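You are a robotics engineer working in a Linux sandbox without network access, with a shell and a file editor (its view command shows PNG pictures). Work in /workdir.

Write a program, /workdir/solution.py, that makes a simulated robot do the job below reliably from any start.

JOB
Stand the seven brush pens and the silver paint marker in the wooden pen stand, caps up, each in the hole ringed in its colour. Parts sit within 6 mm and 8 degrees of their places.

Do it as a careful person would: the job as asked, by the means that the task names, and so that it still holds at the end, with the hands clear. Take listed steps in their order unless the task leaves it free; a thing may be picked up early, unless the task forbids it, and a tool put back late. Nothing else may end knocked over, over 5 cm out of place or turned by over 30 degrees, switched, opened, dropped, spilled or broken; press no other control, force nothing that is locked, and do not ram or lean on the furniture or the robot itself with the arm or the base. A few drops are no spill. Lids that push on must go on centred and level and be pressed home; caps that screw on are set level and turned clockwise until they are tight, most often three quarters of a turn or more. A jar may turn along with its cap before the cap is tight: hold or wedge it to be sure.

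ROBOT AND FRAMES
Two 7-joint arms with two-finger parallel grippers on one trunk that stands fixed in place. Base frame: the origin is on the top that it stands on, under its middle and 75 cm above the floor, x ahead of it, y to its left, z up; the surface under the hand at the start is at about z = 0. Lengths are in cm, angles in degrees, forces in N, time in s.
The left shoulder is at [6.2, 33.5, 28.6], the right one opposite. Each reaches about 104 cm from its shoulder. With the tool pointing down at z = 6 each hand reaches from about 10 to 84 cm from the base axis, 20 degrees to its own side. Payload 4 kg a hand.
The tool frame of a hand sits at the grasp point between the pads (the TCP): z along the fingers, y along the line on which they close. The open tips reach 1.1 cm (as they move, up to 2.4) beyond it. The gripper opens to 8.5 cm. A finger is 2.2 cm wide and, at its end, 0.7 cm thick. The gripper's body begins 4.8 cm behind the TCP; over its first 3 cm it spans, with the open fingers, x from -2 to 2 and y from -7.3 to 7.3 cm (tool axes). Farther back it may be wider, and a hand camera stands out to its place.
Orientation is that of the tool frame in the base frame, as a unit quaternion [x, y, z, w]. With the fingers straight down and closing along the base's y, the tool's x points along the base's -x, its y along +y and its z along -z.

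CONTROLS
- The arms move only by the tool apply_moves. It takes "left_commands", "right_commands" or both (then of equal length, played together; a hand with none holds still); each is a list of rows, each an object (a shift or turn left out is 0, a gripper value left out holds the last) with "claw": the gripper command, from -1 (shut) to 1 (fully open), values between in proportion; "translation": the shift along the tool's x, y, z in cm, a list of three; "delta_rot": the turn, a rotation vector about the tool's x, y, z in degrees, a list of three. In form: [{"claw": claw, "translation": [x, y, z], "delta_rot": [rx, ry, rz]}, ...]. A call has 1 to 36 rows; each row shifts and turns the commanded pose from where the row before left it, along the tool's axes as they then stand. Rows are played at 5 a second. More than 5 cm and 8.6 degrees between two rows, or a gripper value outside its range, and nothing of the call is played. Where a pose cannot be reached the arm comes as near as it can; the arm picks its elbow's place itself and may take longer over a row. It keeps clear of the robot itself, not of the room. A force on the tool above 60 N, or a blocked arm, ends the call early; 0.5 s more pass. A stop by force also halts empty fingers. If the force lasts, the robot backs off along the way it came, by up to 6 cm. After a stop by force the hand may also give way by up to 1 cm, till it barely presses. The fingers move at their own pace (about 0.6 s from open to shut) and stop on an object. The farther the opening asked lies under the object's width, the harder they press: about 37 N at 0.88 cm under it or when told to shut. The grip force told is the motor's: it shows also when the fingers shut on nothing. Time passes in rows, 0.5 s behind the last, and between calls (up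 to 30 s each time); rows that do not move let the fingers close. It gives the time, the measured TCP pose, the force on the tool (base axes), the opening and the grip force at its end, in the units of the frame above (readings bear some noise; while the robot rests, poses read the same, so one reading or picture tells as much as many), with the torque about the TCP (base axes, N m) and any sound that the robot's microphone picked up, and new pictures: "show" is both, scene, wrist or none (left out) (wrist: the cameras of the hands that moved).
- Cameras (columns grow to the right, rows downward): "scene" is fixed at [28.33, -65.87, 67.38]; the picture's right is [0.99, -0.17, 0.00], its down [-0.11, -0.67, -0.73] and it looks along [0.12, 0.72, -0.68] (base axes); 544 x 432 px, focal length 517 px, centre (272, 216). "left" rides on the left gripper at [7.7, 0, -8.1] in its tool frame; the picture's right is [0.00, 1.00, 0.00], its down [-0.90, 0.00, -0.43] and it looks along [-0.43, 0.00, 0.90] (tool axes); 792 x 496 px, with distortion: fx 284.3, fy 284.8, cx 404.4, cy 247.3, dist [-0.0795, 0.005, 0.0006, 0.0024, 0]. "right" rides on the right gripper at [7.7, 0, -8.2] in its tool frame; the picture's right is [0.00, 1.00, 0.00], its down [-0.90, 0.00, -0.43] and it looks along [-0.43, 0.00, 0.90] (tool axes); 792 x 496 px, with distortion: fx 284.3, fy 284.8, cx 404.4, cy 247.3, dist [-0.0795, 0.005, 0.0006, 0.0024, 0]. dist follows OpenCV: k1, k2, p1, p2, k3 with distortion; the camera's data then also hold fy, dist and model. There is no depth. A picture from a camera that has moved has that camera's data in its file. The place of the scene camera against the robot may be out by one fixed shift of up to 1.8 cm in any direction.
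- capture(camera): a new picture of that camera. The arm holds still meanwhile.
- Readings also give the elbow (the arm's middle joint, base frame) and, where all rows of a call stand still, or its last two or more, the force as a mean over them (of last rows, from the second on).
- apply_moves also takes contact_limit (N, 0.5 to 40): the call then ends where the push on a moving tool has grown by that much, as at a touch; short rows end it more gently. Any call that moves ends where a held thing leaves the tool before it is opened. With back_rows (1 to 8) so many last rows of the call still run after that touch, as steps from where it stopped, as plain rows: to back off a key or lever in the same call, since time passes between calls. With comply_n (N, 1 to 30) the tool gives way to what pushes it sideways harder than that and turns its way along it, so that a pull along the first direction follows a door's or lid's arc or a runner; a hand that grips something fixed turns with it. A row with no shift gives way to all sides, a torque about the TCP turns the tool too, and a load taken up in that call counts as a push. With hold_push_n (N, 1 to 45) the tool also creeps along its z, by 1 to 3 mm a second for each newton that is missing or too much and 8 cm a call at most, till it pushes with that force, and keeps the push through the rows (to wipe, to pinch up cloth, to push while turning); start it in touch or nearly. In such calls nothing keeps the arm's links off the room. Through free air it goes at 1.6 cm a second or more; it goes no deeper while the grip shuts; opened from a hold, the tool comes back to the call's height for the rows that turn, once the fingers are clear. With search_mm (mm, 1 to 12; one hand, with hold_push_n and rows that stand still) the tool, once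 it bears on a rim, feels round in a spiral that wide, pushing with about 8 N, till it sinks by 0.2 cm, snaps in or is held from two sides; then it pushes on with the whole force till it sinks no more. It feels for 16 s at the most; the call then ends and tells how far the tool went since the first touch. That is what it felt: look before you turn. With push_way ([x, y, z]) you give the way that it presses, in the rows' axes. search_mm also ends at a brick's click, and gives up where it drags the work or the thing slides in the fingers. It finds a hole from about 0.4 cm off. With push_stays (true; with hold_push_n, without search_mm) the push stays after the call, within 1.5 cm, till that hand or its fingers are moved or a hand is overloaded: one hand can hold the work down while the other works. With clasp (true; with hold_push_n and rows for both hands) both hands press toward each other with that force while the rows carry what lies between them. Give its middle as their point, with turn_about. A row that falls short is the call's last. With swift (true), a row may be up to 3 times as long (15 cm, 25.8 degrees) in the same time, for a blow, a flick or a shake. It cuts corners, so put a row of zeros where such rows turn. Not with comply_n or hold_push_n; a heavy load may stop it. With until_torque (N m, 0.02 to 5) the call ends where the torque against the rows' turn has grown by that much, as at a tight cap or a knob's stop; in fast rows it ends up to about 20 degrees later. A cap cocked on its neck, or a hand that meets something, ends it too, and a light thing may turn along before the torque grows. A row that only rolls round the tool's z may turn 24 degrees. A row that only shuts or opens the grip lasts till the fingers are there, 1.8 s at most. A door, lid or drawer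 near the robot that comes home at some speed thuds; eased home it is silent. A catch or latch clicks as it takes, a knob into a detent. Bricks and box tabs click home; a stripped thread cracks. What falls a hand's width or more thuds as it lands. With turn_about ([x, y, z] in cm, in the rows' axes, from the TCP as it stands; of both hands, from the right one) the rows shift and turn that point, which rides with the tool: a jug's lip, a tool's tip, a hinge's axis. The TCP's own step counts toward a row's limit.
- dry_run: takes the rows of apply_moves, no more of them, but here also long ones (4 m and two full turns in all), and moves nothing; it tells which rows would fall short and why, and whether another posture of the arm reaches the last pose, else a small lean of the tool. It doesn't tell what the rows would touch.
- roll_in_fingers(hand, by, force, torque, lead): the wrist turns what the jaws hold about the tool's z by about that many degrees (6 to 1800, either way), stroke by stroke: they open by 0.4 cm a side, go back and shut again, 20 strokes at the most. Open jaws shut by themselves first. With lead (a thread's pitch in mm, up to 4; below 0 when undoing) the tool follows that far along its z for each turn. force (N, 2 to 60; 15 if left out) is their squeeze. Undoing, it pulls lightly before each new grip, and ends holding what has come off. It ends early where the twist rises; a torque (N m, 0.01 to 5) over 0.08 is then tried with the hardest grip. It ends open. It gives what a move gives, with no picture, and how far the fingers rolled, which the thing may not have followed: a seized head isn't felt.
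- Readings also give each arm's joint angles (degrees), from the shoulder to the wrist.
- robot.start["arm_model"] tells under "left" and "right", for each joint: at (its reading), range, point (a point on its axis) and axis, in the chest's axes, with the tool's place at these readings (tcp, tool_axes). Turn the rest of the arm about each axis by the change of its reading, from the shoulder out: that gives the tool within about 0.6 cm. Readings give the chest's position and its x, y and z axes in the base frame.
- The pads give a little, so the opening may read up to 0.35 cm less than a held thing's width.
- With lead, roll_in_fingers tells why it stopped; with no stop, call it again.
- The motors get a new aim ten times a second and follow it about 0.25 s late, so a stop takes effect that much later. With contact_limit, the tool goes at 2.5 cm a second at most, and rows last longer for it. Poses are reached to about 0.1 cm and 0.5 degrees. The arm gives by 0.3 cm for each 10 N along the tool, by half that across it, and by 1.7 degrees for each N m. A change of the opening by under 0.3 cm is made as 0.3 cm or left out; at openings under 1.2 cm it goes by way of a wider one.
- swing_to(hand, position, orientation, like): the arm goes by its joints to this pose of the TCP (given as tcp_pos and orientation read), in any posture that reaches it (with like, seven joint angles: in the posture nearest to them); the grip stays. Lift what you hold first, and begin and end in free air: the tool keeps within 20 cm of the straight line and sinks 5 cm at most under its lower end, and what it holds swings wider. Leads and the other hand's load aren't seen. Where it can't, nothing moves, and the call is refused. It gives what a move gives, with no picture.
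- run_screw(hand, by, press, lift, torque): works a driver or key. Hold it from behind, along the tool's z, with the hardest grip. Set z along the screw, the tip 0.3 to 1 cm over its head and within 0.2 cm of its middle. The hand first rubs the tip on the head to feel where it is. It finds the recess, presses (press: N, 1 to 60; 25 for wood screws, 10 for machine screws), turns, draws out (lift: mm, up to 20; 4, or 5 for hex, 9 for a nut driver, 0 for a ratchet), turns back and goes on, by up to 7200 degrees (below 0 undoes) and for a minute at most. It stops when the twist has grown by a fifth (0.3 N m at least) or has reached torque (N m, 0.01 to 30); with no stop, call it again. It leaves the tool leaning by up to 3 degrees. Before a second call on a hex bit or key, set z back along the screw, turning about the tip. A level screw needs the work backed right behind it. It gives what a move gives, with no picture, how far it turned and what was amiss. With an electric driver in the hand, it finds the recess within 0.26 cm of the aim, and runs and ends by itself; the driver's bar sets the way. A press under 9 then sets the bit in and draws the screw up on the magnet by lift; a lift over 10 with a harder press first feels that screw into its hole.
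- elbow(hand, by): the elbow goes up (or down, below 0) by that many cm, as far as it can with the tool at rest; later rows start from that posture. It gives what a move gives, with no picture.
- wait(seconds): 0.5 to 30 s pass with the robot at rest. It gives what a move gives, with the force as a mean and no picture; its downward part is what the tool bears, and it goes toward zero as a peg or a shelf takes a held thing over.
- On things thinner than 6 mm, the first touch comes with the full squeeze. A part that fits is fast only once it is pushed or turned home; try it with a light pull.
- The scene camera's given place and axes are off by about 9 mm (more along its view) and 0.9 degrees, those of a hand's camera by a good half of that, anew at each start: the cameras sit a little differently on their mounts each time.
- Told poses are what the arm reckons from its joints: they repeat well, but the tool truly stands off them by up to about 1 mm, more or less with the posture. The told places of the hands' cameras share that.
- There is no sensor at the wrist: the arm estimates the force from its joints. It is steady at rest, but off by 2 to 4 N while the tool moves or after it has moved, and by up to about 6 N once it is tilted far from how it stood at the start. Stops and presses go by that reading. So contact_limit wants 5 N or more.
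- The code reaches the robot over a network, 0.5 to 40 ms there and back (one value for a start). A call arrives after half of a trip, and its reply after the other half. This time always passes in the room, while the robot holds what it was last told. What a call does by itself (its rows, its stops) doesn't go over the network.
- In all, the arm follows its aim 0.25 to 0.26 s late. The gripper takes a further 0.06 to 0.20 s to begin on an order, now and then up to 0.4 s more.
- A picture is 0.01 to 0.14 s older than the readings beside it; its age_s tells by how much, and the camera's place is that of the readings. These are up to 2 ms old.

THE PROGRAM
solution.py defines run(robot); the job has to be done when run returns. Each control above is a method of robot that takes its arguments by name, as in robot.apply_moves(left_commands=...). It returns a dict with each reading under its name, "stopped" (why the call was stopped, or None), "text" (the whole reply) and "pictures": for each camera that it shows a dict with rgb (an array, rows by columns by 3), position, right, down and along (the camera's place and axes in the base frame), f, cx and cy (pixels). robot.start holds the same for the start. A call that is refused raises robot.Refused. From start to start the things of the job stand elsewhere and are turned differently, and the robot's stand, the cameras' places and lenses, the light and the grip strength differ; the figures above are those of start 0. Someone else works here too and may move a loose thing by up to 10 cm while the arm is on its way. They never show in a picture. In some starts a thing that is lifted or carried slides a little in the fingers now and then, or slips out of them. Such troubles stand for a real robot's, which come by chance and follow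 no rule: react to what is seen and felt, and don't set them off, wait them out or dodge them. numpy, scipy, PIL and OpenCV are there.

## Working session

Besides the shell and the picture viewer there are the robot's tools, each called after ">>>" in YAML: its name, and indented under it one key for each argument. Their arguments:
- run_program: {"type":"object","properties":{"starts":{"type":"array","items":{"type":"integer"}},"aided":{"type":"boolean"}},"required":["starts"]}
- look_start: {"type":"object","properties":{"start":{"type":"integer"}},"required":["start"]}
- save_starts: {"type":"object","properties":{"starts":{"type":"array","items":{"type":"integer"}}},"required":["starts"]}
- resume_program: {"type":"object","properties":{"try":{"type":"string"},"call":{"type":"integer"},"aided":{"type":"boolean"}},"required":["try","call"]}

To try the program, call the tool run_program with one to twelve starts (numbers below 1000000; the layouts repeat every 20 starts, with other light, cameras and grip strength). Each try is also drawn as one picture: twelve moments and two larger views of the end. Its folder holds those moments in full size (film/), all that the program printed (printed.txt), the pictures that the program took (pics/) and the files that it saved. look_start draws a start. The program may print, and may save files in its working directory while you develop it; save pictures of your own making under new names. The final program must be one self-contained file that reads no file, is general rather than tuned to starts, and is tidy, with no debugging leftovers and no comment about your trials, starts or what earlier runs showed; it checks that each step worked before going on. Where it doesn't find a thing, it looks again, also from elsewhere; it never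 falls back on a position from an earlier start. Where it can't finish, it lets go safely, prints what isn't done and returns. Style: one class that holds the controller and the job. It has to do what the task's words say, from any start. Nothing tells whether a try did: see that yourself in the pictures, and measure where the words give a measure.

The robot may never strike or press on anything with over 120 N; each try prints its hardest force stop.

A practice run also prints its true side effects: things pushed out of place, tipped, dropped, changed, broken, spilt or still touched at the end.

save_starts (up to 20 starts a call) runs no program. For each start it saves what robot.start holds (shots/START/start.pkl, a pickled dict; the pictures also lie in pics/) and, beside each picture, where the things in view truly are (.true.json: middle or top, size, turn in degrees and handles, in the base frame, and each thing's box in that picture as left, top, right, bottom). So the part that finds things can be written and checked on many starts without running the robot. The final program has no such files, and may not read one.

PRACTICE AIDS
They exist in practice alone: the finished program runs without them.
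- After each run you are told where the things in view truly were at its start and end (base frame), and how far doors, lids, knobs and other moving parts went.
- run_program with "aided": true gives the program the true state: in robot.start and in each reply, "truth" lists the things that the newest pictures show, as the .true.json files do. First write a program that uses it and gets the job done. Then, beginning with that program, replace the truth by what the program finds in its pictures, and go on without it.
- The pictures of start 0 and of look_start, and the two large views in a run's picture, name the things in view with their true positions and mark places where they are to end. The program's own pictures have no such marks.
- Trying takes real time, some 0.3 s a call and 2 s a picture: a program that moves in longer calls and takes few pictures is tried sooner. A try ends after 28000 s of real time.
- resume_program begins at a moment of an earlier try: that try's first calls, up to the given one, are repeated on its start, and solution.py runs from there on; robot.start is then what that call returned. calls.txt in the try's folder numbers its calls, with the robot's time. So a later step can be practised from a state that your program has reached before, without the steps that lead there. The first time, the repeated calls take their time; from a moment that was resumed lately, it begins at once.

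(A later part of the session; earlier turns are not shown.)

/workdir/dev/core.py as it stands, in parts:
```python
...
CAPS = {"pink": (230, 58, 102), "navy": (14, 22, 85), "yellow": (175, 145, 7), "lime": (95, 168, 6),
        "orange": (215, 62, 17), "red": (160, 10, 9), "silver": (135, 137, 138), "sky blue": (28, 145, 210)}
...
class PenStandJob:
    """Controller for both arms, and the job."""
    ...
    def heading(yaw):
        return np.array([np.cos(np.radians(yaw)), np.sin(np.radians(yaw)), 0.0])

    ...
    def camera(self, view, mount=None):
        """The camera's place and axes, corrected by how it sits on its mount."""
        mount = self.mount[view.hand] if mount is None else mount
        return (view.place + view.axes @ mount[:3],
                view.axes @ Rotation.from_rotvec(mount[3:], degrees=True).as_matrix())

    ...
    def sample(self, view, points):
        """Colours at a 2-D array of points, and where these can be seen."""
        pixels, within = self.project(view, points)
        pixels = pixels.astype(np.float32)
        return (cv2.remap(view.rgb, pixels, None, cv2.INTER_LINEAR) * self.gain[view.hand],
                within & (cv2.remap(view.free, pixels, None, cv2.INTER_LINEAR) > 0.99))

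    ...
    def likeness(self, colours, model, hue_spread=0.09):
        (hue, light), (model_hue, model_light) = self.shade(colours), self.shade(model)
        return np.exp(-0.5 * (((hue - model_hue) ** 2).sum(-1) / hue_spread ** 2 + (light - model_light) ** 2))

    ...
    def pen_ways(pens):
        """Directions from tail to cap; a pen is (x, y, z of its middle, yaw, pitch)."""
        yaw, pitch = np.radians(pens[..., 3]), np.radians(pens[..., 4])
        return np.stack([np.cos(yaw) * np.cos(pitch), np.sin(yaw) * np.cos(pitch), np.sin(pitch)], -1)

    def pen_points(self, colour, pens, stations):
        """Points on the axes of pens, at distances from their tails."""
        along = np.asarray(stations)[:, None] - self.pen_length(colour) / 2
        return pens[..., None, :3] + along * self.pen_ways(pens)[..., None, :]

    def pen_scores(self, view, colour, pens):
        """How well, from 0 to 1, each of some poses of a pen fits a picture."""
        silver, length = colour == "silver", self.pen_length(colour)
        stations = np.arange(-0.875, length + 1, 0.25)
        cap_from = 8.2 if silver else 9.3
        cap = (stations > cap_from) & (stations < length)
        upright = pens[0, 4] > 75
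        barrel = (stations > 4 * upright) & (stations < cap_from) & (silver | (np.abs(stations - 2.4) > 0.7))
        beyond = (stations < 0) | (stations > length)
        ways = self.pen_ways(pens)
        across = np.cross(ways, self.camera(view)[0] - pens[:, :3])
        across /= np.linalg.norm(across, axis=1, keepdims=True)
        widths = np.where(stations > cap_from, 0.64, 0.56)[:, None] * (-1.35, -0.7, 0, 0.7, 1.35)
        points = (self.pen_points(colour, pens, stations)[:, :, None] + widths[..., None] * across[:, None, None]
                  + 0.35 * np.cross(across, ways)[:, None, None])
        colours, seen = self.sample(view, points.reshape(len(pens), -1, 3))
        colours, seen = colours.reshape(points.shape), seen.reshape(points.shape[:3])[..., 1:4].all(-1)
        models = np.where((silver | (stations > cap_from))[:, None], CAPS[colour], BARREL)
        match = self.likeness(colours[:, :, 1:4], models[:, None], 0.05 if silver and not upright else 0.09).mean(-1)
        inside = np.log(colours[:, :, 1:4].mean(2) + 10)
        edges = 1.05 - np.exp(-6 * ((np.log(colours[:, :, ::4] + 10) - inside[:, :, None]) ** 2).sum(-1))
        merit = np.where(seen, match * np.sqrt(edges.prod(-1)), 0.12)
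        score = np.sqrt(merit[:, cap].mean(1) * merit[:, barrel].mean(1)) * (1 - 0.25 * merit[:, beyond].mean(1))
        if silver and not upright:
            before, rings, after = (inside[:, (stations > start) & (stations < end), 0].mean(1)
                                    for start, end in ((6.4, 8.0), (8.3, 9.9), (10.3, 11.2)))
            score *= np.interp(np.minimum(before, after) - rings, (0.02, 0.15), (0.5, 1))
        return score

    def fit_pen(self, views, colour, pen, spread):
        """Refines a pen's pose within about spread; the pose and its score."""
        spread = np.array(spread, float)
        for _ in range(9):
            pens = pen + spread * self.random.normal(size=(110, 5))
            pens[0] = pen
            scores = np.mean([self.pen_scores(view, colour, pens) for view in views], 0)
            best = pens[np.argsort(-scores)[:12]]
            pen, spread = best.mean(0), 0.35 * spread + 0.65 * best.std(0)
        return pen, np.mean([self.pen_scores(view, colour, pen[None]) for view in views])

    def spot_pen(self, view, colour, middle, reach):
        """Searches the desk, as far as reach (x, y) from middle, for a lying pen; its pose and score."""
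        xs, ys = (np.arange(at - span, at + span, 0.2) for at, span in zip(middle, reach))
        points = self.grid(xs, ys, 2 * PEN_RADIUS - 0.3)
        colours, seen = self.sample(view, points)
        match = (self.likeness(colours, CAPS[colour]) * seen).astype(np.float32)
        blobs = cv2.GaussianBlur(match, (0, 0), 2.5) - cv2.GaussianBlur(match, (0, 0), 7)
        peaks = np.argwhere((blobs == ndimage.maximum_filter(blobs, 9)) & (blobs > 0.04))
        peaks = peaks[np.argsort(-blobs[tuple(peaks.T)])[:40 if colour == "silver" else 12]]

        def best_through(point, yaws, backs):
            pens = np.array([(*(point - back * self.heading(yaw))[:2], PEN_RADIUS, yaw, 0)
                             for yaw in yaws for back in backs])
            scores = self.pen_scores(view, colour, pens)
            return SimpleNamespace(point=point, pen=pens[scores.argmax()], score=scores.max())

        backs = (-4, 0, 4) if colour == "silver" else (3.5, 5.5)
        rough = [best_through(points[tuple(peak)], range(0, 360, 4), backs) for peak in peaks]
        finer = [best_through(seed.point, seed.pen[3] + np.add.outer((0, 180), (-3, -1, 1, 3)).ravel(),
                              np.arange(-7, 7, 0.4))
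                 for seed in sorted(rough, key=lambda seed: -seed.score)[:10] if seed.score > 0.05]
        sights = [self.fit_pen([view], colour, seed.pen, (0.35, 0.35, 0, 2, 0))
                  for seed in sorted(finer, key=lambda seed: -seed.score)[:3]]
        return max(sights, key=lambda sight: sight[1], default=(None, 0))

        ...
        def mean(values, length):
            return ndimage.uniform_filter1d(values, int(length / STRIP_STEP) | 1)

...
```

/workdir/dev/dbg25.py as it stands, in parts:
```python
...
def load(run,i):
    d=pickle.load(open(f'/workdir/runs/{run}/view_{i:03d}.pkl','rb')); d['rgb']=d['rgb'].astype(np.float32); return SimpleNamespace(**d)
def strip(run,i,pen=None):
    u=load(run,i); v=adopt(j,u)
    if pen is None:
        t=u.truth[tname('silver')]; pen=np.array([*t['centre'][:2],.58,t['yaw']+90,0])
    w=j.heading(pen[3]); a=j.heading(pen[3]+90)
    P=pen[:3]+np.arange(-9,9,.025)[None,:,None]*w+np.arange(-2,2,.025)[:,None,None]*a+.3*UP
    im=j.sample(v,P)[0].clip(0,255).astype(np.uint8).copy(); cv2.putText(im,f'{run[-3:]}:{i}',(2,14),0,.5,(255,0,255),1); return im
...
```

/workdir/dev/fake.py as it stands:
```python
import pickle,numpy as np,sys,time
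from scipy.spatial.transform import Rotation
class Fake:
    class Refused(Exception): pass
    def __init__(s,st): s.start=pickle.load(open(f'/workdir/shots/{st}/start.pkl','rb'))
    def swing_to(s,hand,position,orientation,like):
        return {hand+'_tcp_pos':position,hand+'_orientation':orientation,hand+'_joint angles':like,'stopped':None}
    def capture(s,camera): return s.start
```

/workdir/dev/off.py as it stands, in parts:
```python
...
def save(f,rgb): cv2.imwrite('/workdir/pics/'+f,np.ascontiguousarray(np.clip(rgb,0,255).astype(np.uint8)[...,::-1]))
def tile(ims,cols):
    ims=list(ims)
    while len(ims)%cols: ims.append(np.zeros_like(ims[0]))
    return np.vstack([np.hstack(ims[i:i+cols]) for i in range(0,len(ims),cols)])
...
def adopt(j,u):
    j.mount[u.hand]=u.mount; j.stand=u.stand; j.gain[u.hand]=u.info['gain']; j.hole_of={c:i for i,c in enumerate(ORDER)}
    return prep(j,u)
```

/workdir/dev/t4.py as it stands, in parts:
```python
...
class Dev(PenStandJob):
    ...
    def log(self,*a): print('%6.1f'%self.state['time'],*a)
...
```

View /workdir/pics/sv.png

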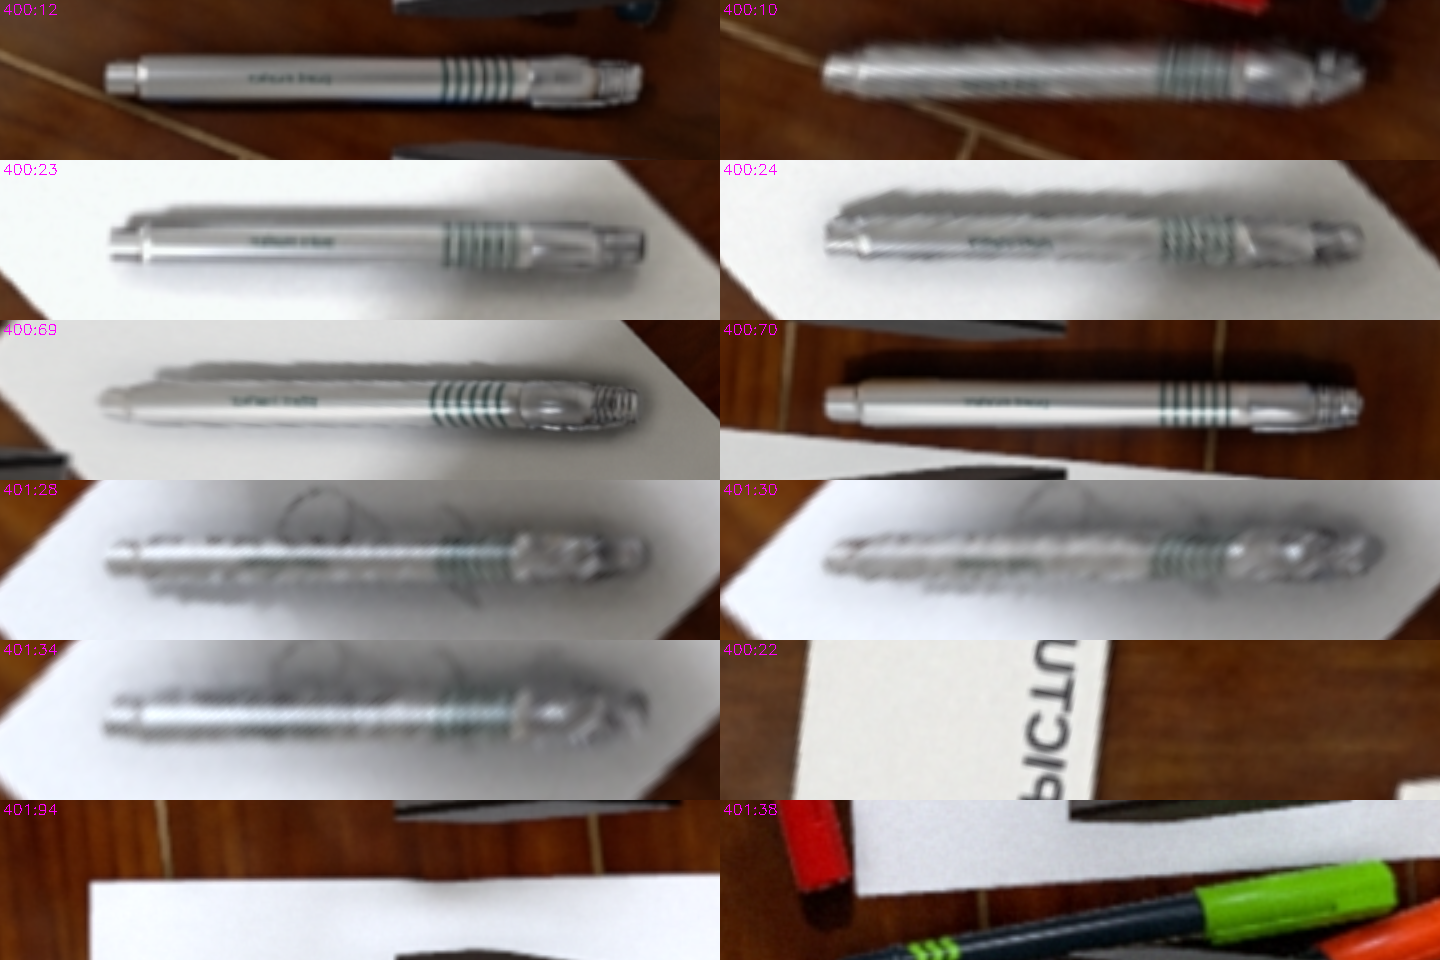

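```bash
cd /workdir/dev; export OMP_NUM_THREADS=1 OPENBLAS_NUM_THREADS=1; cat > mks.py <<'E'
# dataset of views that show the marker
from off import *
from core import *
import os
j=PenStandJob(fake.Fake(0)); D=[]
for run in sorted(os.path.basename(r) for p in sys.argv[1:] for r in glob.glob(f'/workdir/runs/{p}_*')):
    for i,f in enumerate(sorted(glob.glob(f'/workdir/runs/{run}/view_*.pkl'))):
        d=pickle.load(open(f,'rb')); t=d['truth'].get('paint marker')
        if d['tag'] in('calibrate','insert'): continue
        kind='none'; pen=None
        if t:
            u=SimpleNamespace(**d); v=adopt(j,u); c=np.array(t['centre'])
            if t['tilt']>85 and t['tilt']<95:
                pen=np.array([*c[:2],.58,t['yaw']+90,0]); pen[:3]+=.4*j.heading(pen[3]); kind='lying'
            else: pen=np.array([*c[:2],.6+6.7,90,90]); kind='up' if t['tilt']<20 else 'down'
            if not j.sample(v,j.pen_points('silver',pen,np.arange(5 if kind!='lying' else 0,13.5))[None])[1].all(): kind='part'
        D.append(SimpleNamespace(run=run,i=i,f=f,tag=d['tag'],c=d['info']['c'],kind=kind,pen=pen,dist=t and np.linalg.norm(d['place']-c)))
pickle.dump(D,open('/tmp/sv.pkl','wb'))
from collections import Counter; print(Counter((d.tag,d.kind) for d in D))
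E
python mks.py 012 013 015 016; cat > dbg26.py <<'E'
from off import *
from core import *
j=PenStandJob(fake.Fake(0)); D=pickle.load(open('/tmp/sv.pkl','rb'))
def get(d):
    u=SimpleNamespace(**pickle.load(open(d.f,'rb'))); return adopt(j,u)
st=np.arange(0,13.5,.5); R={}
for d in D:
    if d.kind=='lying' and d.dist<48 and (d.tag!='pick' or d.c=='silver') and d.tag!='inspect' or d.kind in('up','down') and d.tag=='inspect' and (d.c=='silver' or d.i%3==0):
        if d.run=='016_start401' and d.i>60: continue
        v=get(d); pen=d.pen
        if d.kind!='lying': pen=j.fit_pen([v],'silver',pen,(0,.25,0,0,2.5))[0]
        w=j.pen_ways(pen); a=np.cross(w,j.camera(v)[0]-pen[:3]); a/=np.linalg.norm(a)
        P=j.pen_points('silver',pen,np.arange(-.2,13.3,.1))[:,None]+np.linspace(-.35,.35,5)[:,None]*a+.35*np.cross(a,w)
        C=np.log(j.sample(v,P)[0].reshape(27,-1,3).mean(1)+10); g=C[:,1]-C[:,0]
        R.setdefault((d.kind,d.tag,d.run[:3]=='016'),[]).append((g-np.median(g[10:]),C[:,1]-np.median(C[10:,1]),C[:,2]-C[:,1]-np.median((C[:,2]-C[:,1])[10:])))
np.set_printoptions(linewidth=250)
print(st)
for k,v in R.items():
    v=np.array(v)*100; print(k,len(v)); print(' g  ',np.median(v[:,0],0).round().astype(int)); print(' sd ',np.std(v[:,0],0).round().astype(int)); print(' L  ',np.median(v[:,1],0).round().astype(int))
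    b=v[:,0,17:21].mean(1)-np.maximum(v[:,0,13:17].mean(1),v[:,0,21:25].mean(1)); print(' band',np.percentile(b,[0,5,25,50,100]).round(1))
E
python dbg26.py
```

```text
Counter({('pick', 'part'): 174, ('inspect', 'up'): 157, ('survey', 'part'): 108, ('survey', 'lying'): 75, ('inspect', 'part'): 56, ('measure_pen', 'part'): 51, ('measure_pen', 'lying'): 37, ('pick', 'lying'): 33, ('survey', 'up'): 19, ('pick', 'up'): 6, ('measure_pen', 'up'): 6, ('inspect', 'lying'): 4, ('inspect', 'down'): 2})
[ 0.   0.5  1.   1.5  2.   2.5  3.   3.5  4.   4.5  5.   5.5  6.   6.5  7.   7.5  8.   8.5  9.   9.5 10.  10.5 11.  11.5 12.  12.5 13. ]
('lying', 'survey', False) 40
 g   [-14  -3   0   0   0   0   0   1   2   2   2   1   0  -1  -1  -1   0   5   7   6   4   0   0   0  -1  -2  -3]
 sd  [12  3  2  1  1  1  1  1  1  1  1  1  1  1  1  1  1  2  1  1  2  2  1  1  1  1  5]
 L   [-29   5  17  15  13  12  12  10   6   5   6   6   9   8   7   7   5  -8 -13 -11  -9  10   0  -5 -13 -24 -26]
 band [0.4 3.8 4.6 5.7 8.1]
('lying', 'measure_pen', False) 5
 g   [-9 -2  0 -1  0  1  1  1  2  1  0  0  0  0  0 -1  0  3  5  4  4  0  0  0 -1 -2 -4]
 sd  [13  1  1  1  1  2  3  3  2  1  1  0  1  1  1  1  1  2  3  3  2  0  1  1  1  4 31]
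 L   [-25   7  15   6   9   8  14   7   2   5   4   3   4   6   1   0   2  -7  -8 -12  -8   0  -3   2  -3 -32 -42]
 band [-0.1 -0.1 -0.   3.7  6.4]
('lying', 'pick', False) 18
 g   [-12  -2   0   0   0   0   0   1   2   1   2   1   0   0   0   0   0   5   6   5   4   0   0  -1  -2  -1  -2]
 sd  [ 8  2  1  1  1  1  2  2  1  1  1  1  0  0  1  1  1  2  2  2  2  1  1  0  1  2 16]
 L   [-26  12  25  16  14  13  12   9   6   7   6   6   9   8   8   7   8  -8  -8  -8  -4  11   0  -1  -6 -20 -11]
 band [-0.1  3.2  4.5  5.4  6.8]
('up', 'inspect', False) 53
 g   [  8  -7 -13 -13 -11   0  10   6   4   1  -1  -3  -5  -5  -4  -4   0   5   5   6   5  -4  -2   3   9  10  10]
 sd  [11  8  5  2  4  8  6  4  4  5  4  4  4  3  2  2  2  3  3  5  5  4  4  3  3  2  2]
 L   [ 59  50  41  38  36  39  37  -6  -3   7  10  10   7   4   1   0  -7 -17 -20 -21 -12 -14 -20   0  33  21  31]
 band [-9.7 -1.1  2.6  4.2 10. ]
('lying', 'survey', True) 13
 g   [-8 -2  0  1  1  1  1  1  2  1  2  1  0  0 -1 -1  0  6  7  5  3 -1 -1 -2 -2 -2 -3]
 sd  [6 2 1 1 1 1 1 1 1 1 1 1 1 0 0 1 1 1 1 1 1 1 1 1 1 1 2]
 L   [  2  21  33  28  27  26  25  20  16  17  13  15  15  17  14  12  11  -8 -10  -8  -4  12   0  -9 -17 -23 -22]
 band [4.3 4.4 5.  5.4 6.5]
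('lying', 'pick', True) 6
 g   [-9 -3  0  0  0  0  0  1  1  1  1  0  0  0  0 -1  0  6  6  5  3  0  0 -1 -2 -1 -3]
 sd  [5 1 1 1 1 1 1 1 1 1 1 1 1 1 0 0 1 1 1 1 1 1 1 1 1 1 1]
 L   [-16  10  22  15  14  13  12   9   6   8   6   8  10  10  10  10  11 -10  -3 -10  -1   7  -1  -2 -12 -19 -12]
 band [4.1 4.2 4.6 4.9 6.1]
('lying', 'measure_pen', True) 12
 g   [ 0 -1  0  1  0  0  0  1  2  1  1  1  0  0  0  0  0  5  6  5  3 -1 -1 -1 -2 -2 -2]
 sd  [5 1 1 1 1 1 1 1 1 1 1 1 1 1 1 0 1 1 1 1 1 1 1 1 1 1 1]
 L   [ 43  26  30  30  28  28  27  22  20  19  17  18  19  19  18  15  11  -6  -5  -8  -3   5  -8  -1 -13 -22 -18]
 band [3.9 4.  4.2 4.8 6.6]
('down', 'inspect', True) 2
 g   [ 15  10  -6 -11 -11  -8   8  11   4   3   2   2   2   2  -3  -4  -5  -8 -10  -5  -2  -1   1   0   1   3   4]
 sd  [2 3 3 2 2 2 1 3 3 3 1 0 1 1 2 2 2 0 3 1 1 1 1 0 1 0 1]
 L   [ 53  67  47  42  36  33  40  16 -13   4  12   3  -2  -6   4   4  -3 -10 -14 -13  -8  -4  -2   6  14  21  26]
 band [-7.2 -7.1 -6.8 -6.4 -5.6]
('up', 'inspect', True) 6
 g   [ -5 -13 -14 -14 -12   5   8   3   1  -2  -5  -6  -7  -5  -5  -4   0   6   5   6   3  -6  -2   3   8   7   9]
 sd  [ 6  2  2  2  6 10  3  2  3  5  6  5  4  5  3  1  1  4  4  3  2  2  3  2  2  2  3]
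 L   [ 56  38  38  35  36  41  15 -16   0  10   8   8   3   3   1   0  -4 -16 -14 -12  -3 -20 -15   1  33  10  29]
 band [-1.1 -0.4  2.5  5.8 10.2]
```

```bash
cd /workdir/dev; export OMP_NUM_THREADS=1 OPENBLAS_NUM_THREADS=1; cp core.py core_v2.py; python - <<'E'
s=open('core.py').read()
def rep(a,b):
    global s
    assert s.count(a)==1,(s.count(a),a)
    s=s.replace(a,b)
a=s.index("        if silver and not upright:\n            before, rings"); b=s.index("    def fit_pen(")
s=s[:a]+'''        if not silver:
            return score
        # The marker looks much like paper; its band of dark green rings tells it, and which end is the cap.
        before, band, after = (inside[:, (stations > start) & (stations < end)].mean(1)
                               for start, end in ((6.3, 8.1), (8.4, 10.2), (10.4, 11.6)))
        green = np.minimum((band - before) @ (-1, 1, 0), (band - after) @ (-1, 1, 0))
        if upright:
            return score * np.interp(green, (-0.05, -0.01), (0.2, 1))
        dark = (before - band)[:, 0]
        return (score ** 0.4 * np.interp(green, (0.005, 0.035, 0.06, 0.1, 0.2), (0.05, 0.8, 1, 1, 0.2))
                * np.interp(dark, (0, 0.1), (0.4, 1)))

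'''+s[b:]
rep('''        match = (self.likeness(colours, CAPS[colour]) * seen).astype(np.float32)
''','''        match = (self.likeness(colours, CAPS[colour]) * seen).astype(np.float32)
        if colour == "silver":
            match *= 10 * np.log((colours[..., 1] + 10) / (colours[..., 0] + 10)).clip(-0.1, 0.2) + 1
''')
rep('''(-4, 0, 4) if colour == "silver" else (3.5, 5.5)''','''(2.2, 3.0) if colour == "silver" else (3.5, 5.5)''')
open('core.py','w').write(s)
E
cat > evs.py <<'E'
from off import *
from core import *
j=PenStandJob(fake.Fake(0)); D=pickle.load(open('/tmp/sv.pkl','rb'))
def get(d):
    u=SimpleNamespace(**pickle.load(open(d.f,'rb'))); return adopt(j,u)
part=int(sys.argv[1]); out=[]
S=[d for d in D if d.tag in('survey','measure_pen') and (d.run[:3]!='016' or d.c=='silver') or d.tag=='pick' and d.c=='silver']
S=[d for d in S if not(d.run=='016_start401' and d.i>115)]
for d in S[part::2]:
    v=get(d); place,axes=j.camera(v); ray=v.tool[1]@(-.26,0,.966); mid=(place-ray*place[2]/ray[2])[:2]
    if d.run=='013_start106' and d.i>=31 and d.pen is not None and d.pen[3]<200: d.pen=np.array([28.5+.37,.7-.16,.58,337,0])
    if d.tag=='pick':
        if d.kind!='lying' or np.linalg.norm(d.pen[:2]-v.tool[0][:2])>6: continue
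        pen,sc=j.fit_pen([v],'silver',d.pen,(.4,.4,0,2.5,0)); fl=j.fit_pen([v],'silver',d.pen+(0,0,0,180,0),(.4,.4,0,2.5,0))[1]
    else: (pen,sc),fl=j.spot_pen(v,'silver',mid,(26,46) if d.tag=='survey' else (20,20)),0
    e=np.full(3,99.)
    if d.pen is not None and pen is not None and d.pen[4]==0:
        x=(pen-d.pen); e=np.array([x[:3]@j.heading(d.pen[3]),x[:3]@j.heading(d.pen[3]+90),(x[3]+180)%360-180])
    inreach=d.kind=='lying' and (np.abs(d.pen[:2]-mid)<((24,42) if d.tag=='survey' else 18)).all()
    out.append((d.run[-3:],d.i,d.tag,inreach,d.dist,sc,fl,e,pen))
pickle.dump(out,open(f'/tmp/evs{part}.pkl','wb'))
E
cat > evs2.py <<'E'
from off import *
O=sorted(sum((pickle.load(open(f'/tmp/evs{p}.pkl','rb')) for p in (0,1)),[]),key=lambda o:o[:2])
hit=lambda o:np.abs(o[7][:2]).max()<2 and abs(o[7][2])<20
for tag in('survey','measure_pen','pick'):
  for paper in (0,1):
    T=[o for o in O if o[2]==tag and o[3] and (o[0] in('400','401') and o[1]>(12 if o[0]=='400' else 25) and o[:2]!=('400',70))==paper]; H=[o for o in T if hit(o)]
    if H: print(tag,'paper' if paper else 'wood',len(H),'of',len(T),'score',np.percentile([o[5] for o in H],[0,10,50]),'err',np.mean([o[7] for o in H],0),np.std([o[7] for o in H],0),np.abs([o[7] for o in H]).max(0),'flip %.2f'%max(o[6] for o in H),'missed',[(o[0],o[1],round(o[4]),round(o[5],2)) for o in T if not hit(o)])
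print('false',[(o[0],o[1],round(o[5],2)) for o in sorted(O,key=lambda o:-o[5]) if not hit(o)][:10])
E
time (python evs.py 0 & python evs.py 1; wait); python evs2.py
```

```text
survey wood 44 of 44 score [0.71 0.75 0.87] err [-0.16  0.06 -1.11] [0.21 0.15 3.35] [0.88 0.53 9.81] flip 0.00 missed []
survey paper 4 of 10 score [0.67 0.67 0.67] err [-0.17  0.17 -2.98] [0.05 0.11 1.63] [0.22 0.26 5.41] flip 0.00 missed [('400', 14, 38, np.float64(0.65)), ('400', 18, 42, np.float64(0.69)), ('400', 20, 36, np.float64(0.76)), ('401', 28, 38, np.float64(0.71)), ('401', 84, 38, np.float64(0.7)), ('401', 102, 38, np.float64(0.77))]
measure_pen wood 6 of 6 score [0.86 0.9  0.93] err [-0.14 -0.03 -0.55] [0.07 0.04 0.66] [0.23 0.1  1.38] flip 0.00 missed []
measure_pen paper 4 of 4 score [0.63 0.63 0.65] err [-0.13 -0.    0.02] [0.03 0.13 3.1 ] [0.18 0.19 4.83] flip 0.00 missed []
pick wood 23 of 23 score [0.78 0.83 0.91] err [-0.18 -0.01  0.54] [0.12 0.1  1.23] [0.54 0.22 3.28] flip 0.74 missed []
pick paper 1 of 1 score [0.78 0.78 0.78] err [-0.36 -0.27  1.8 ] [0. 0. 0.] [0.36 0.27 1.8 ] flip 0.32 missed []
false [('401', 102, np.float64(0.77)), ('400', 20, np.float64(0.76)), ('400', 16, np.float64(0.76)), ('rt8', 62, np.float64(0.76)), ('rt8', 73, np.float64(0.75)), ('401', 82, np.float64(0.75)), ('rt8', 51, np.float64(0.75)), ('rt8', 96, np.float64(0.75)), ('rt8', 108, np.float64(0.75)), ('rt8', 84, np.float64(0.75))]
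real	1m20.344s
user	2m30.053s
sys	0m3.816s
```

```bash
cd /workdir/dev; export OMP_NUM_THREADS=1 OPENBLAS_NUM_THREADS=1; cat > dbg27.py <<'E'
from dbg25 import *
O=sorted(sum((pickle.load(open(f'/tmp/evs{p}.pkl','rb')) for p in (0,1)),[]),key=lambda o:-o[5])
hit=lambda o:np.abs(o[7][:2]).max()<2 and abs(o[7][2])<20
runs={r[-3:]:r.split('/')[-1] for p in('012','013','015','016') for r in glob.glob(f'/workdir/runs/{p}_*')}
F=[]
for o in O:
    if not hit(o) and o[8] is not None and all(f[0]!=o[0] or np.linalg.norm(f[8][:2]-o[8][:2])>3 for f in F): F.append(o)
print([(o[0],o[1],round(float(o[5]),2),o[8][:2].round().tolist()) for o in F[:12]])
print([(o[0],o[1],round(float(o[6]),2)) for o in sorted(O,key=lambda o:-o[6])[:5]])
ims=[strip(runs[o[0]],o[1],o[8])[::2,::2] for o in F[:12]+sorted(O,key=lambda o:-o[6])[:3]]
save('sv.png',tile(ims,3))
E
python dbg27.py
```

```text
[('401', 102, 0.77, [48.0, 12.0]), ('400', 20, 0.76, [33.0, -7.0]), ('rt8', 62, 0.76, [49.0, -5.0]), ('rt8', 98, 0.73, [49.0, 12.0]), ('t13', 15, 0.71, [60.0, -4.0]), ('400', 15, 0.71, [59.0, -23.0]), ('401', 84, 0.7, [65.0, -17.0]), ('401', 32, 0.7, [31.0, 10.0]), ('rt8', 107, 0.69, [49.0, 2.0]), ('304', 38, 0.69, [42.0, -12.0]), ('401', 35, 0.69, [65.0, -10.0]), ('400', 18, 0.69, [20.0, -40.0])]
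[('101', 18, 0.74), ('100', 12, 0.7), ('317', 15, 0.66), ('rt8', 18, 0.64), ('314', 12, 0.58)]
```

View /workdir/pics/sv.png

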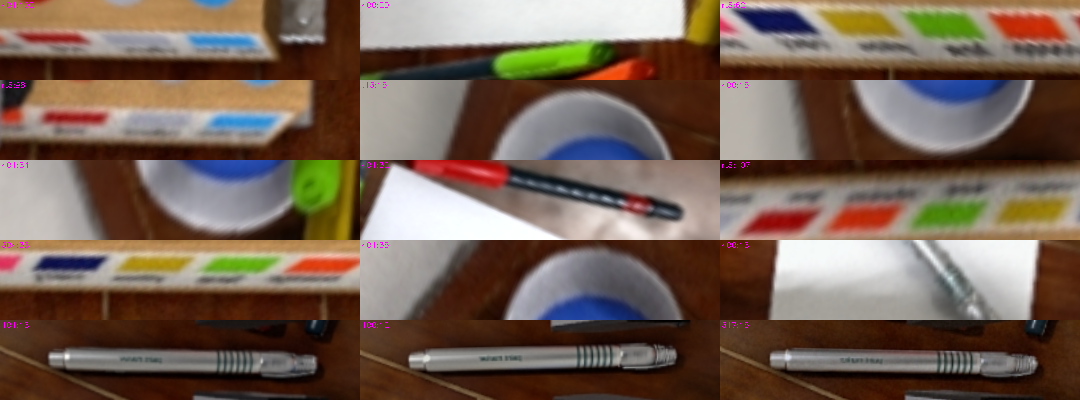

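```bash
cd /workdir/dev; export OMP_NUM_THREADS=1 OPENBLAS_NUM_THREADS=1; python - <<'E'
s=open('core.py').read()
a=s.index("        inside = np.log(colours[:, :, 1:4].mean(2) + 10)"); b=s.index("    def fit_pen(")
s=s[:a]+'''        inside, logs = np.log(colours[:, :, 1:4].mean(2) + 10), np.log(colours + 10)
        edges = 1.05 - np.exp(-6 * ((logs[:, :, ::4] - inside[:, :, None]) ** 2).sum(-1))
        outline = np.sqrt(edges.prod(-1))
        if silver and not upright:
            gloss = np.abs(np.diff(logs[..., 1], 2, axis=2)).sum(-1)
            outline = 0.35 + 0.3 * outline + 0.35 * np.tanh(gloss / 0.4)
        merit = np.where(seen, match * outline, 0.12)
        score = np.sqrt(merit[:, cap].mean(1) * merit[:, barrel].mean(1)) * (1 - 0.25 * merit[:, beyond].mean(1))
        if not silver:
            return score
        # The marker looks much like paper; its band of dark green rings tells it, and which end is the cap.
        before, band, after = (logs[:, (stations > start) & (stations < end), 1:4].mean(1)
                               for start, end in ((6.3, 8.1), (8.4, 10.2), (10.4, 11.6)))
        green = np.minimum((band - before) @ (-1, 1, 0), (band - after) @ (-1, 1, 0))
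        if upright:
            return score * np.interp(green.mean(1), (-0.05, -0.01), (0.2, 1))
        dark = (before - band)[..., 0]
        return (score * np.interp(green.min(1), (0, 0.025, 0.05), (0.1, 0.85, 1))
                * np.interp(green.max(1), (0.11, 0.2), (1, 0.2)) * np.interp(dark.min(1), (-0.03, 0.08), (0.4, 1)))

'''+s[b:]
open('core.py','w').write(s)
E
(python evs.py 0 & python evs.py 1; wait); sed -i 's/round(o\[5\],2)/round(float(o[5]),2)/g' evs2.py; python evs2.py; python dbg27.py
```

```text
survey wood 32 of 44 score [0.22 0.55 0.72] err [-0.16 -0.07  0.42] [0.27 0.18 1.14] [0.9  0.57 2.24] flip 0.00 missed [('100', 11, 33, 0.23), ('102', 10, 43, 0.18), ('104', 11, 34, 0.46), ('314', 10, 43, 0.17), ('316', 11, 33, 0.15), ('317', 11, 33, 0.21), ('318', 10, 43, 0.27), ('319', 10, 47, 0.23), ('319', 11, 34, 0.42), ('rt8', 11, 32, 0.19), ('rt8', 12, 35, 0.18), ('t13', 18, 38, 0.21)]
survey paper 8 of 10 score [0.61 0.62 0.65] err [-0.14  0.02 -0.2 ] [0.05 0.09 2.71] [0.2  0.15 4.47] flip 0.00 missed [('400', 18, 42, 0.61), ('401', 108, 42, 0.5)]
measure_pen wood 6 of 6 score [0.59 0.68 0.8 ] err [-0.17 -0.02  0.06] [0.13 0.06 0.62] [0.43 0.09 0.83] flip 0.00 missed []
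measure_pen paper 4 of 4 score [0.62 0.63 0.66] err [-0.11 -0.32  6.76] [0.02 0.27 4.86] [ 0.14  0.59 11.97] flip 0.00 missed []
pick wood 23 of 23 score [0.45 0.51 0.74] err [-0.18 -0.12  0.18] [0.13 0.18 0.69] [0.41 0.52 1.48] flip 0.26 missed []
pick paper 1 of 1 score [0.66 0.66 0.66] err [-0.29  0.12 -2.37] [0. 0. 0.] [0.29 0.12 2.37] flip 0.07 missed []
false [('400', 18, 0.61), ('401', 35, 0.53), ('401', 91, 0.53), ('400', 13, 0.5), ('401', 108, 0.5), ('rt8', 76, 0.47), ('401', 82, 0.47), ('401', 26, 0.46), ('104', 11, 0.46), ('401', 109, 0.45)]
[('400', 18, 0.61, [20.0, -40.0]), ('401', 35, 0.53, [65.0, -55.0]), ('400', 13, 0.5, [22.0, -43.0]), ('401', 108, 0.5, [26.0, 41.0]), ('rt8', 76, 0.47, [57.0, 25.0]), ('104', 11, 0.46, [36.0, 7.0]), ('rt8', 103, 0.43, [26.0, -5.0]), ('319', 11, 0.42, [44.0, 17.0]), ('401', 32, 0.41, [28.0, 8.0]), ('rt8', 112, 0.38, [58.0, 4.0]), ('401', 86, 0.36, [29.0, 36.0]), ('rt8', 92, 0.36, [72.0, -51.0])]
[('101', 18, 0.26), ('107', 15, 0.09), ('316', 12, 0.09), ('318', 15, 0.09), ('rt8', 18, 0.09)]
```

```bash
cd /workdir/dev; export OMP_NUM_THREADS=1 OPENBLAS_NUM_THREADS=1; python - <<'E'
s=open('core.py').read()
a=s.index("        green = np.minimum((band - before)"); b=s.index("    def fit_pen(")
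s=s[:a]+'''        green = np.median(np.minimum((band - before) @ (-1, 1, 0), (band - after) @ (-1, 1, 0)), 1)
        if upright:
            return score * np.interp(green, (-0.05, -0.01), (0.2, 1))
        dark = np.median((before - band)[..., 0], 1)
        return (score * np.interp(green, (0, 0.035, 0.06, 0.1, 0.2), (0.15, 0.85, 1, 1, 0.2))
                * np.interp(dark, (0, 0.12), (0.4, 1)))

'''+s[b:]
open('core.py','w').write(s)
E
(python evs.py 0 & python evs.py 1; wait); python evs2.py; python dbg27.py
```

```text
survey wood 44 of 44 score [0.48 0.68 0.77] err [-0.15  0.02  0.2 ] [0.23 0.13 1.09] [0.98 0.36 2.61] flip 0.00 missed []
survey paper 10 of 10 score [0.57 0.64 0.69] err [-0.16 -0.08  0.69] [0.06 0.46 8.29] [ 0.22  1.14 19.24] flip 0.00 missed []
measure_pen wood 6 of 6 score [0.74 0.78 0.82] err [-0.11 -0.06 -0.04] [0.05 0.07 1.02] [0.17 0.19 1.57] flip 0.00 missed []
measure_pen paper 4 of 4 score [0.67 0.67 0.68] err [-0.12 -0.19  4.48] [0.04 0.22 3.86] [0.16 0.58 8.74] flip 0.00 missed []
pick wood 23 of 23 score [0.56 0.74 0.81] err [-0.16 -0.02  0.21] [0.1  0.08 0.59] [0.39 0.23 1.34] flip 0.54 missed []
pick paper 1 of 1 score [0.75 0.75 0.75] err [-0.29 -0.41  1.13] [0. 0. 0.] [0.29 0.41 1.13] flip 0.08 missed []
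false [('401', 82, 0.64), ('401', 26, 0.61), ('rt8', 76, 0.54), ('400', 16, 0.53), ('401', 32, 0.5), ('400', 13, 0.5), ('rt8', 98, 0.49), ('rt8', 53, 0.49), ('rt8', 111, 0.48), ('rt8', 65, 0.48)]
[('401', 82, 0.64, [29.0, 36.0]), ('rt8', 76, 0.54, [57.0, 25.0]), ('400', 16, 0.53, [33.0, -6.0]), ('401', 32, 0.5, [31.0, 9.0]), ('400', 13, 0.5, [22.0, -43.0]), ('rt8', 98, 0.49, [49.0, 12.0]), ('401', 91, 0.48, [66.0, -53.0]), ('rt8', 73, 0.47, [48.0, -4.0]), ('rt8', 64, 0.44, [64.0, 31.0]), ('401', 109, 0.44, [69.0, -51.0]), ('401', 27, 0.43, [48.0, 14.0]), ('rt8', 75, 0.43, [59.0, 34.0])]
[('319', 12, 0.54), ('104', 12, 0.51), ('rt8', 18, 0.48), ('101', 18, 0.48), ('102', 18, 0.46)]
```

```bash
cd /workdir/dev; export OMP_NUM_THREADS=1 OPENBLAS_NUM_THREADS=1; python - <<'E'
s=open('core.py').read()
def rep(a,b):
    global s
    assert s.count(a)==1,(s.count(a),a)
    s=s.replace(a,b)
a=s.index("        before, band, after = (logs"); b=s.index("    def fit_pen(")
s=s[:a]+'''        lettering, before, band, after = (logs[:, (stations > start) & (stations < end), 1:4].mean(1)
                                          for start, end in ((3.2, 5.0), (6.3, 8.1), (8.4, 10.2), (10.4, 11.6)))
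        green = np.median(np.minimum((band - before) @ (-1, 1, 0), (band - after) @ (-1, 1, 0)), 1)
        if upright:
            return score * np.interp(green, (-0.05, -0.01), (0.2, 1))
        return (score * np.interp(green, (0, 0.035, 0.06, 0.1, 0.2), (0.15, 0.9, 1, 1, 0.2))
                * np.interp(np.median((before - band)[..., 0], 1), (0, 0.1), (0.4, 1))
                * np.interp((band - lettering).mean(1) @ (-1, 1, 0), (-0.01, 0.015), (0.3, 1)))

'''+s[b:]
rep('''        finer = [best_through(seed.point, seed.pen[3] + np.add.outer((0, 180), (-3, -1, 1, 3)).ravel(),
                              np.arange(-7, 7, 0.4))
''','''        finer = [best_through(seed.point, seed.pen[3] + np.arange(-13, 14, 2), np.arange(1, 7, 0.3))
''')
open('core.py','w').write(s)
E
(python evs.py 0 & python evs.py 1; wait); python evs2.py; python - <<'E'
from dbg25 import *
O=sorted(sum((pickle.load(open(f'/tmp/evs{p}.pkl','rb')) for p in (0,1)),[]),key=lambda o:o[5])
hit=lambda o:np.abs(o[7][:2]).max()<2 and abs(o[7][2])<20
runs={r[-3:]:r.split('/')[-1] for p in('012','013','015','016') for r in glob.glob(f'/workdir/runs/{p}_*')}
H=[o for o in O if hit(o)]; W=H[:4]+sorted(H,key=lambda o:-abs(o[7][2]))[:4]
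print([(o[0],o[1],o[2],round(float(o[5]),2),o[7].round(1).tolist()) for o in W])
save('sv.png',tile([strip(runs[o[0]],o[1],o[8]) for o in W],2))
E
```

```text
survey wood 40 of 44 score [0.58 0.65 0.78] err [-0.15  0.01  0.26] [0.22 0.14 1.24] [0.88 0.37 4.  ] flip 0.00 missed [('105', 11, 33, 0.38), ('314', 10, 43, 0.48), ('314', 11, 33, 0.45), ('318', 10, 43, 0.5)]
survey paper 10 of 10 score [0.68 0.69 0.7 ] err [-0.19  0.12 -0.74] [0.05 0.28 3.09] [0.23 0.4  6.28] flip 0.00 missed []
measure_pen wood 6 of 6 score [0.75 0.78 0.82] err [-0.14 -0.07 -0.22] [0.04 0.07 0.79] [0.17 0.19 1.57] flip 0.00 missed []
measure_pen paper 4 of 4 score [0.69 0.69 0.7 ] err [-0.12 -0.16  1.7 ] [0.04 0.21 2.06] [0.17 0.38 3.4 ] flip 0.00 missed []
pick wood 23 of 23 score [0.58 0.74 0.82] err [-0.17 -0.01  0.23] [0.11 0.12 0.8 ] [0.39 0.3  1.84] flip 0.58 missed []
pick paper 1 of 1 score [0.75 0.75 0.75] err [-0.29 -0.4   1.11] [0. 0. 0.] [0.29 0.4  1.11] flip 0.23 missed []
false [('401', 26, 0.65), ('401', 82, 0.65), ('rt8', 76, 0.54), ('400', 16, 0.54), ('rt8', 99, 0.5), ('400', 13, 0.5), ('rt8', 87, 0.5), ('rt8', 54, 0.5), ('rt8', 65, 0.5), ('318', 10, 0.5)]
[('100', 10, 'survey', 0.58, [-0.2, 0.0, -4.0]), ('401', 25, 'pick', 0.58, [-0.3, 0.2, -1.8]), ('102', 10, 'survey', 0.58, [-0.2, -0.2, 1.9]), ('t13', 16, 'survey', 0.59, [0.0, 0.1, 0.2]), ('400', 20, 'survey', 0.71, [-0.2, -0.0, 6.3]), ('401', 100, 'survey', 0.7, [-0.1, -0.1, -5.0]), ('100', 10, 'survey', 0.58, [-0.2, 0.0, -4.0]), ('400', 22, 'measure_pen', 0.69, [-0.2, 0.1, 3.4])]
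```

View /workdir/pics/sv.png

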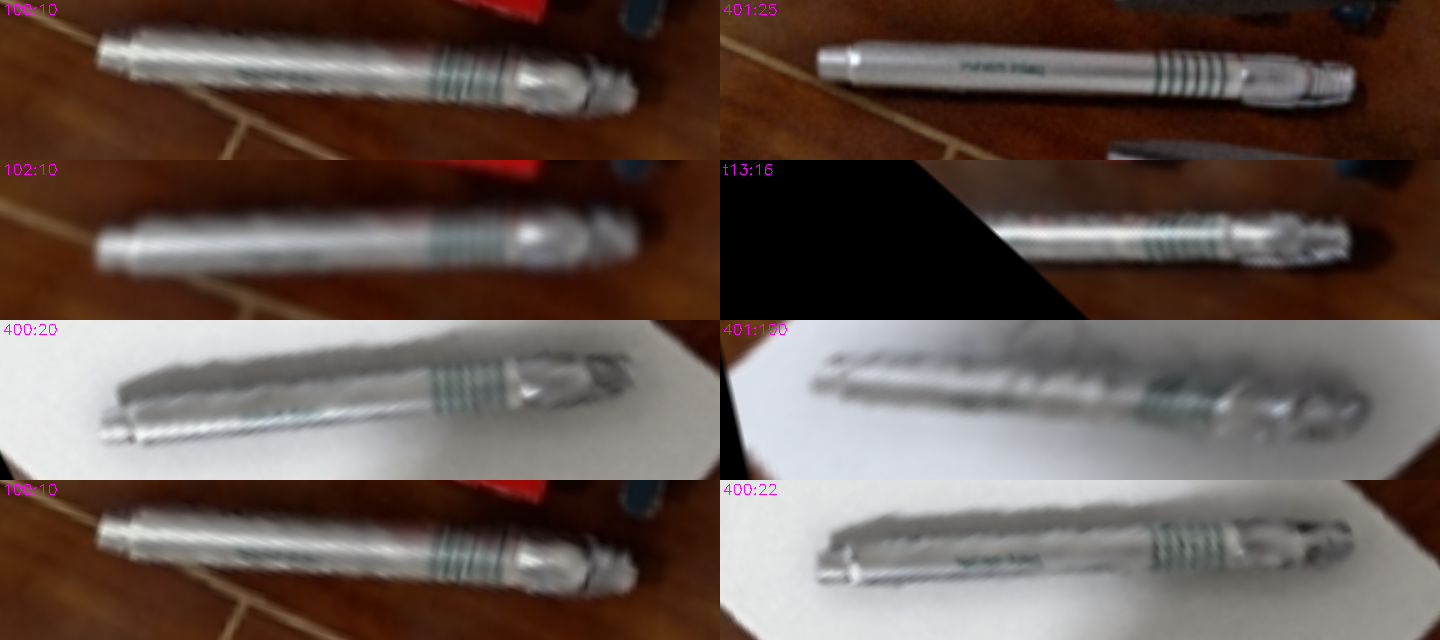

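```bash
cd /workdir/dev; export OMP_NUM_THREADS=1 OPENBLAS_NUM_THREADS=1; python - <<'E'
s=open('core.py').read()
a=s.index("        lettering, before, band, after = (logs"); b=s.index("    def fit_pen(")
s=s[:a]+'''        green = np.median(logs[:, :, 1:4] @ (-1, 1, 0), 2)
        band = (stations > 8.4) & (stations < 10.2)
        if upright:
            beside = (stations > 6.8) & (stations < 11.4) & ~band
            return score * np.interp(green[:, band].mean(1) - green[:, beside].mean(1), (-0.03, 0.01), (0.2, 1))
        rest = green[:, (stations > 0.8) & (stations < 11.8) & ~band]
        excess = np.median(green[:, band], 1) - np.median(rest, 1)
        return score * np.interp(excess / (rest.std(1) + 0.005), (0.7, 2.5, 5), (0.15, 0.92, 1))

'''+s[b:]
open('core.py','w').write(s)
E
(python evs.py 0 & python evs.py 1; wait); python evs2.py; python dbg27.py
```

```text
survey wood 39 of 44 score [0.34 0.68 0.75] err [-0.14 -0.01  0.21] [0.21 0.17 1.7 ] [0.96 0.52 8.08] flip 0.00 missed [('102', 11, 33, 0.35), ('105', 11, 33, 0.47), ('315', 11, 34, 0.35), ('317', 10, 43, 0.44), ('317', 11, 33, 0.32)]
survey paper 9 of 10 score [0.59 0.63 0.69] err [-0.28 -0.1   1.03] [0.19 0.3  4.44] [ 0.77  0.45 10.24] flip 0.00 missed [('401', 84, 38, 0.57)]
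measure_pen wood 6 of 6 score [0.74 0.76 0.81] err [-0.09 -0.08  0.19] [0.04 0.07 1.01] [0.14 0.21 1.46] flip 0.00 missed []
measure_pen paper 4 of 4 score [0.69 0.7  0.72] err [-0.12 -0.43  1.86] [0.08 0.07 0.72] [0.21 0.51 2.64] flip 0.00 missed []
pick wood 23 of 23 score [0.65 0.74 0.81] err [-0.14 -0.03  0.34] [0.12 0.08 0.87] [0.41 0.2  2.09] flip 0.34 missed []
pick paper 1 of 1 score [0.74 0.74 0.74] err [-0.37 -0.43  0.9 ] [0. 0. 0.] [0.37 0.43 0.9 ] flip 0.12 missed []
false [('401', 82, 0.63), ('400', 13, 0.6), ('t13', 16, 0.59), ('400', 16, 0.58), ('401', 84, 0.57), ('401', 109, 0.56), ('401', 91, 0.55), ('rt8', 14, 0.53), ('rt8', 98, 0.5), ('rt8', 64, 0.49)]
[('401', 82, 0.63, [29.0, 36.0]), ('400', 13, 0.6, [24.0, -39.0]), ('t13', 16, 0.59, [33.0, 4.0]), ('400', 16, 0.58, [33.0, -6.0]), ('401', 84, 0.57, [25.0, 39.0]), ('401', 109, 0.56, [71.0, -53.0]), ('rt8', 14, 0.53, [39.0, -1.0]), ('rt8', 98, 0.5, [60.0, 27.0]), ('rt8', 64, 0.49, [54.0, 32.0]), ('rt8', 77, 0.48, [48.0, 11.0]), ('rt8', 56, 0.47, [23.0, -81.0]), ('105', 11, 0.47, [32.0, 43.0])]
[('400', 70, 0.34), ('400', 12, 0.32), ('401', 25, 0.32), ('105', 18, 0.31), ('318', 15, 0.31)]
```

```bash
cd /workdir/dev; export OMP_NUM_THREADS=1 OPENBLAS_NUM_THREADS=1; python - <<'E'
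s=open('core.py').read()
def rep(a,b):
    global s
    assert s.count(a)==1,(s.count(a),a)
    s=s.replace(a,b)
a=s.index("        green = np.median(logs[:, :, 1:4]"); b=s.index("    def fit_pen(")
s=s[:a]+'''        green, red = np.median(logs[:, :, 1:4] @ (-1, 1, 0), 2), np.median(logs[:, :, 1:4, 0], 2)
        band = (stations > 8.4) & (stations < 10.2)
        beside = (stations > 7.2) & (stations < 11.0) & ~band
        if upright:
            return score * np.interp(green[:, band].mean(1) - green[:, beside].mean(1), (-0.03, 0.01), (0.2, 1))
        rest = green[:, (stations > 0.8) & (stations < 11.8) & ~band]
        greener = (np.median(green[:, band], 1) - np.median(rest, 1)) / (rest.std(1) + 0.006)
        darker = red[:, beside].mean(1) - red[:, band].mean(1)
        banded = np.interp(greener, (0.7, 2.2, 5), (0, 0.92, 1)) * np.interp(darker, (0, 0.1), (0.3, 1))
        return score * (leniency + (1 - leniency) * banded)

'''+s[b:]
rep("def pen_scores(self, view, colour, pens):","def pen_scores(self, view, colour, pens, leniency=0.2):")
rep('''            scores = self.pen_scores(view, colour, pens)
            return SimpleNamespace(point''','''            scores = self.pen_scores(view, colour, pens, leniency=0.65)
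            return SimpleNamespace(point''')
rep("key=lambda seed: -seed.score)[:3]]","key=lambda seed: -seed.score)[:4]]")
open('core.py','w').write(s)
E
(python evs.py 0 & python evs.py 1; wait); python evs2.py; python dbg27.py
```

```text
survey wood 44 of 44 score [0.64 0.69 0.76] err [-0.13  0.01  0.05] [0.21 0.13 1.04] [0.95 0.38 2.33] flip 0.00 missed []
survey paper 9 of 10 score [0.66 0.66 0.68] err [-0.18  0.08 -0.31] [0.1  0.27 3.63] [0.32 0.45 5.42] flip 0.00 missed [('401', 84, 38, 0.55)]
measure_pen wood 6 of 6 score [0.75 0.77 0.81] err [-0.08 -0.07  0.12] [0.03 0.07 0.98] [0.13 0.21 1.42] flip 0.00 missed []
measure_pen paper 4 of 4 score [0.67 0.68 0.7 ] err [-0.13 -0.18  0.98] [0.05 0.2  1.82] [0.2  0.38 2.47] flip 0.00 missed []
pick wood 23 of 23 score [0.74 0.75 0.81] err [-0.14 -0.03  0.43] [0.11 0.08 0.75] [0.41 0.2  1.55] flip 0.18 missed []
pick paper 1 of 1 score [0.74 0.74 0.74] err [-0.35 -0.4   0.78] [0. 0. 0.] [0.35 0.4  0.78] flip 0.16 missed []
false [('401', 82, 0.65), ('401', 91, 0.56), ('401', 84, 0.55), ('400', 16, 0.55), ('rt8', 85, 0.55), ('401', 35, 0.52), ('400', 13, 0.5), ('rt8', 55, 0.49), ('401', 109, 0.49), ('315', 14, 0.49)]
[('401', 82, 0.65, [29.0, 36.0]), ('401', 91, 0.56, [71.0, -54.0]), ('400', 16, 0.55, [33.0, -6.0]), ('rt8', 85, 0.55, [26.0, -1.0]), ('400', 13, 0.5, [22.0, -43.0]), ('rt8', 55, 0.49, [48.0, 11.0]), ('315', 14, 0.49, [34.0, 4.0]), ('401', 81, 0.46, [58.0, 27.0]), ('401', 32, 0.45, [26.0, 11.0]), ('rt8', 97, 0.39, [10.0, -81.0]), ('rt8', 56, 0.38, [23.0, -81.0]), ('401', 27, 0.37, [48.0, 9.0])]
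[('104', 12, 0.18), ('107', 15, 0.17), ('102', 18, 0.17), ('316', 12, 0.17), ('318', 15, 0.17)]
```

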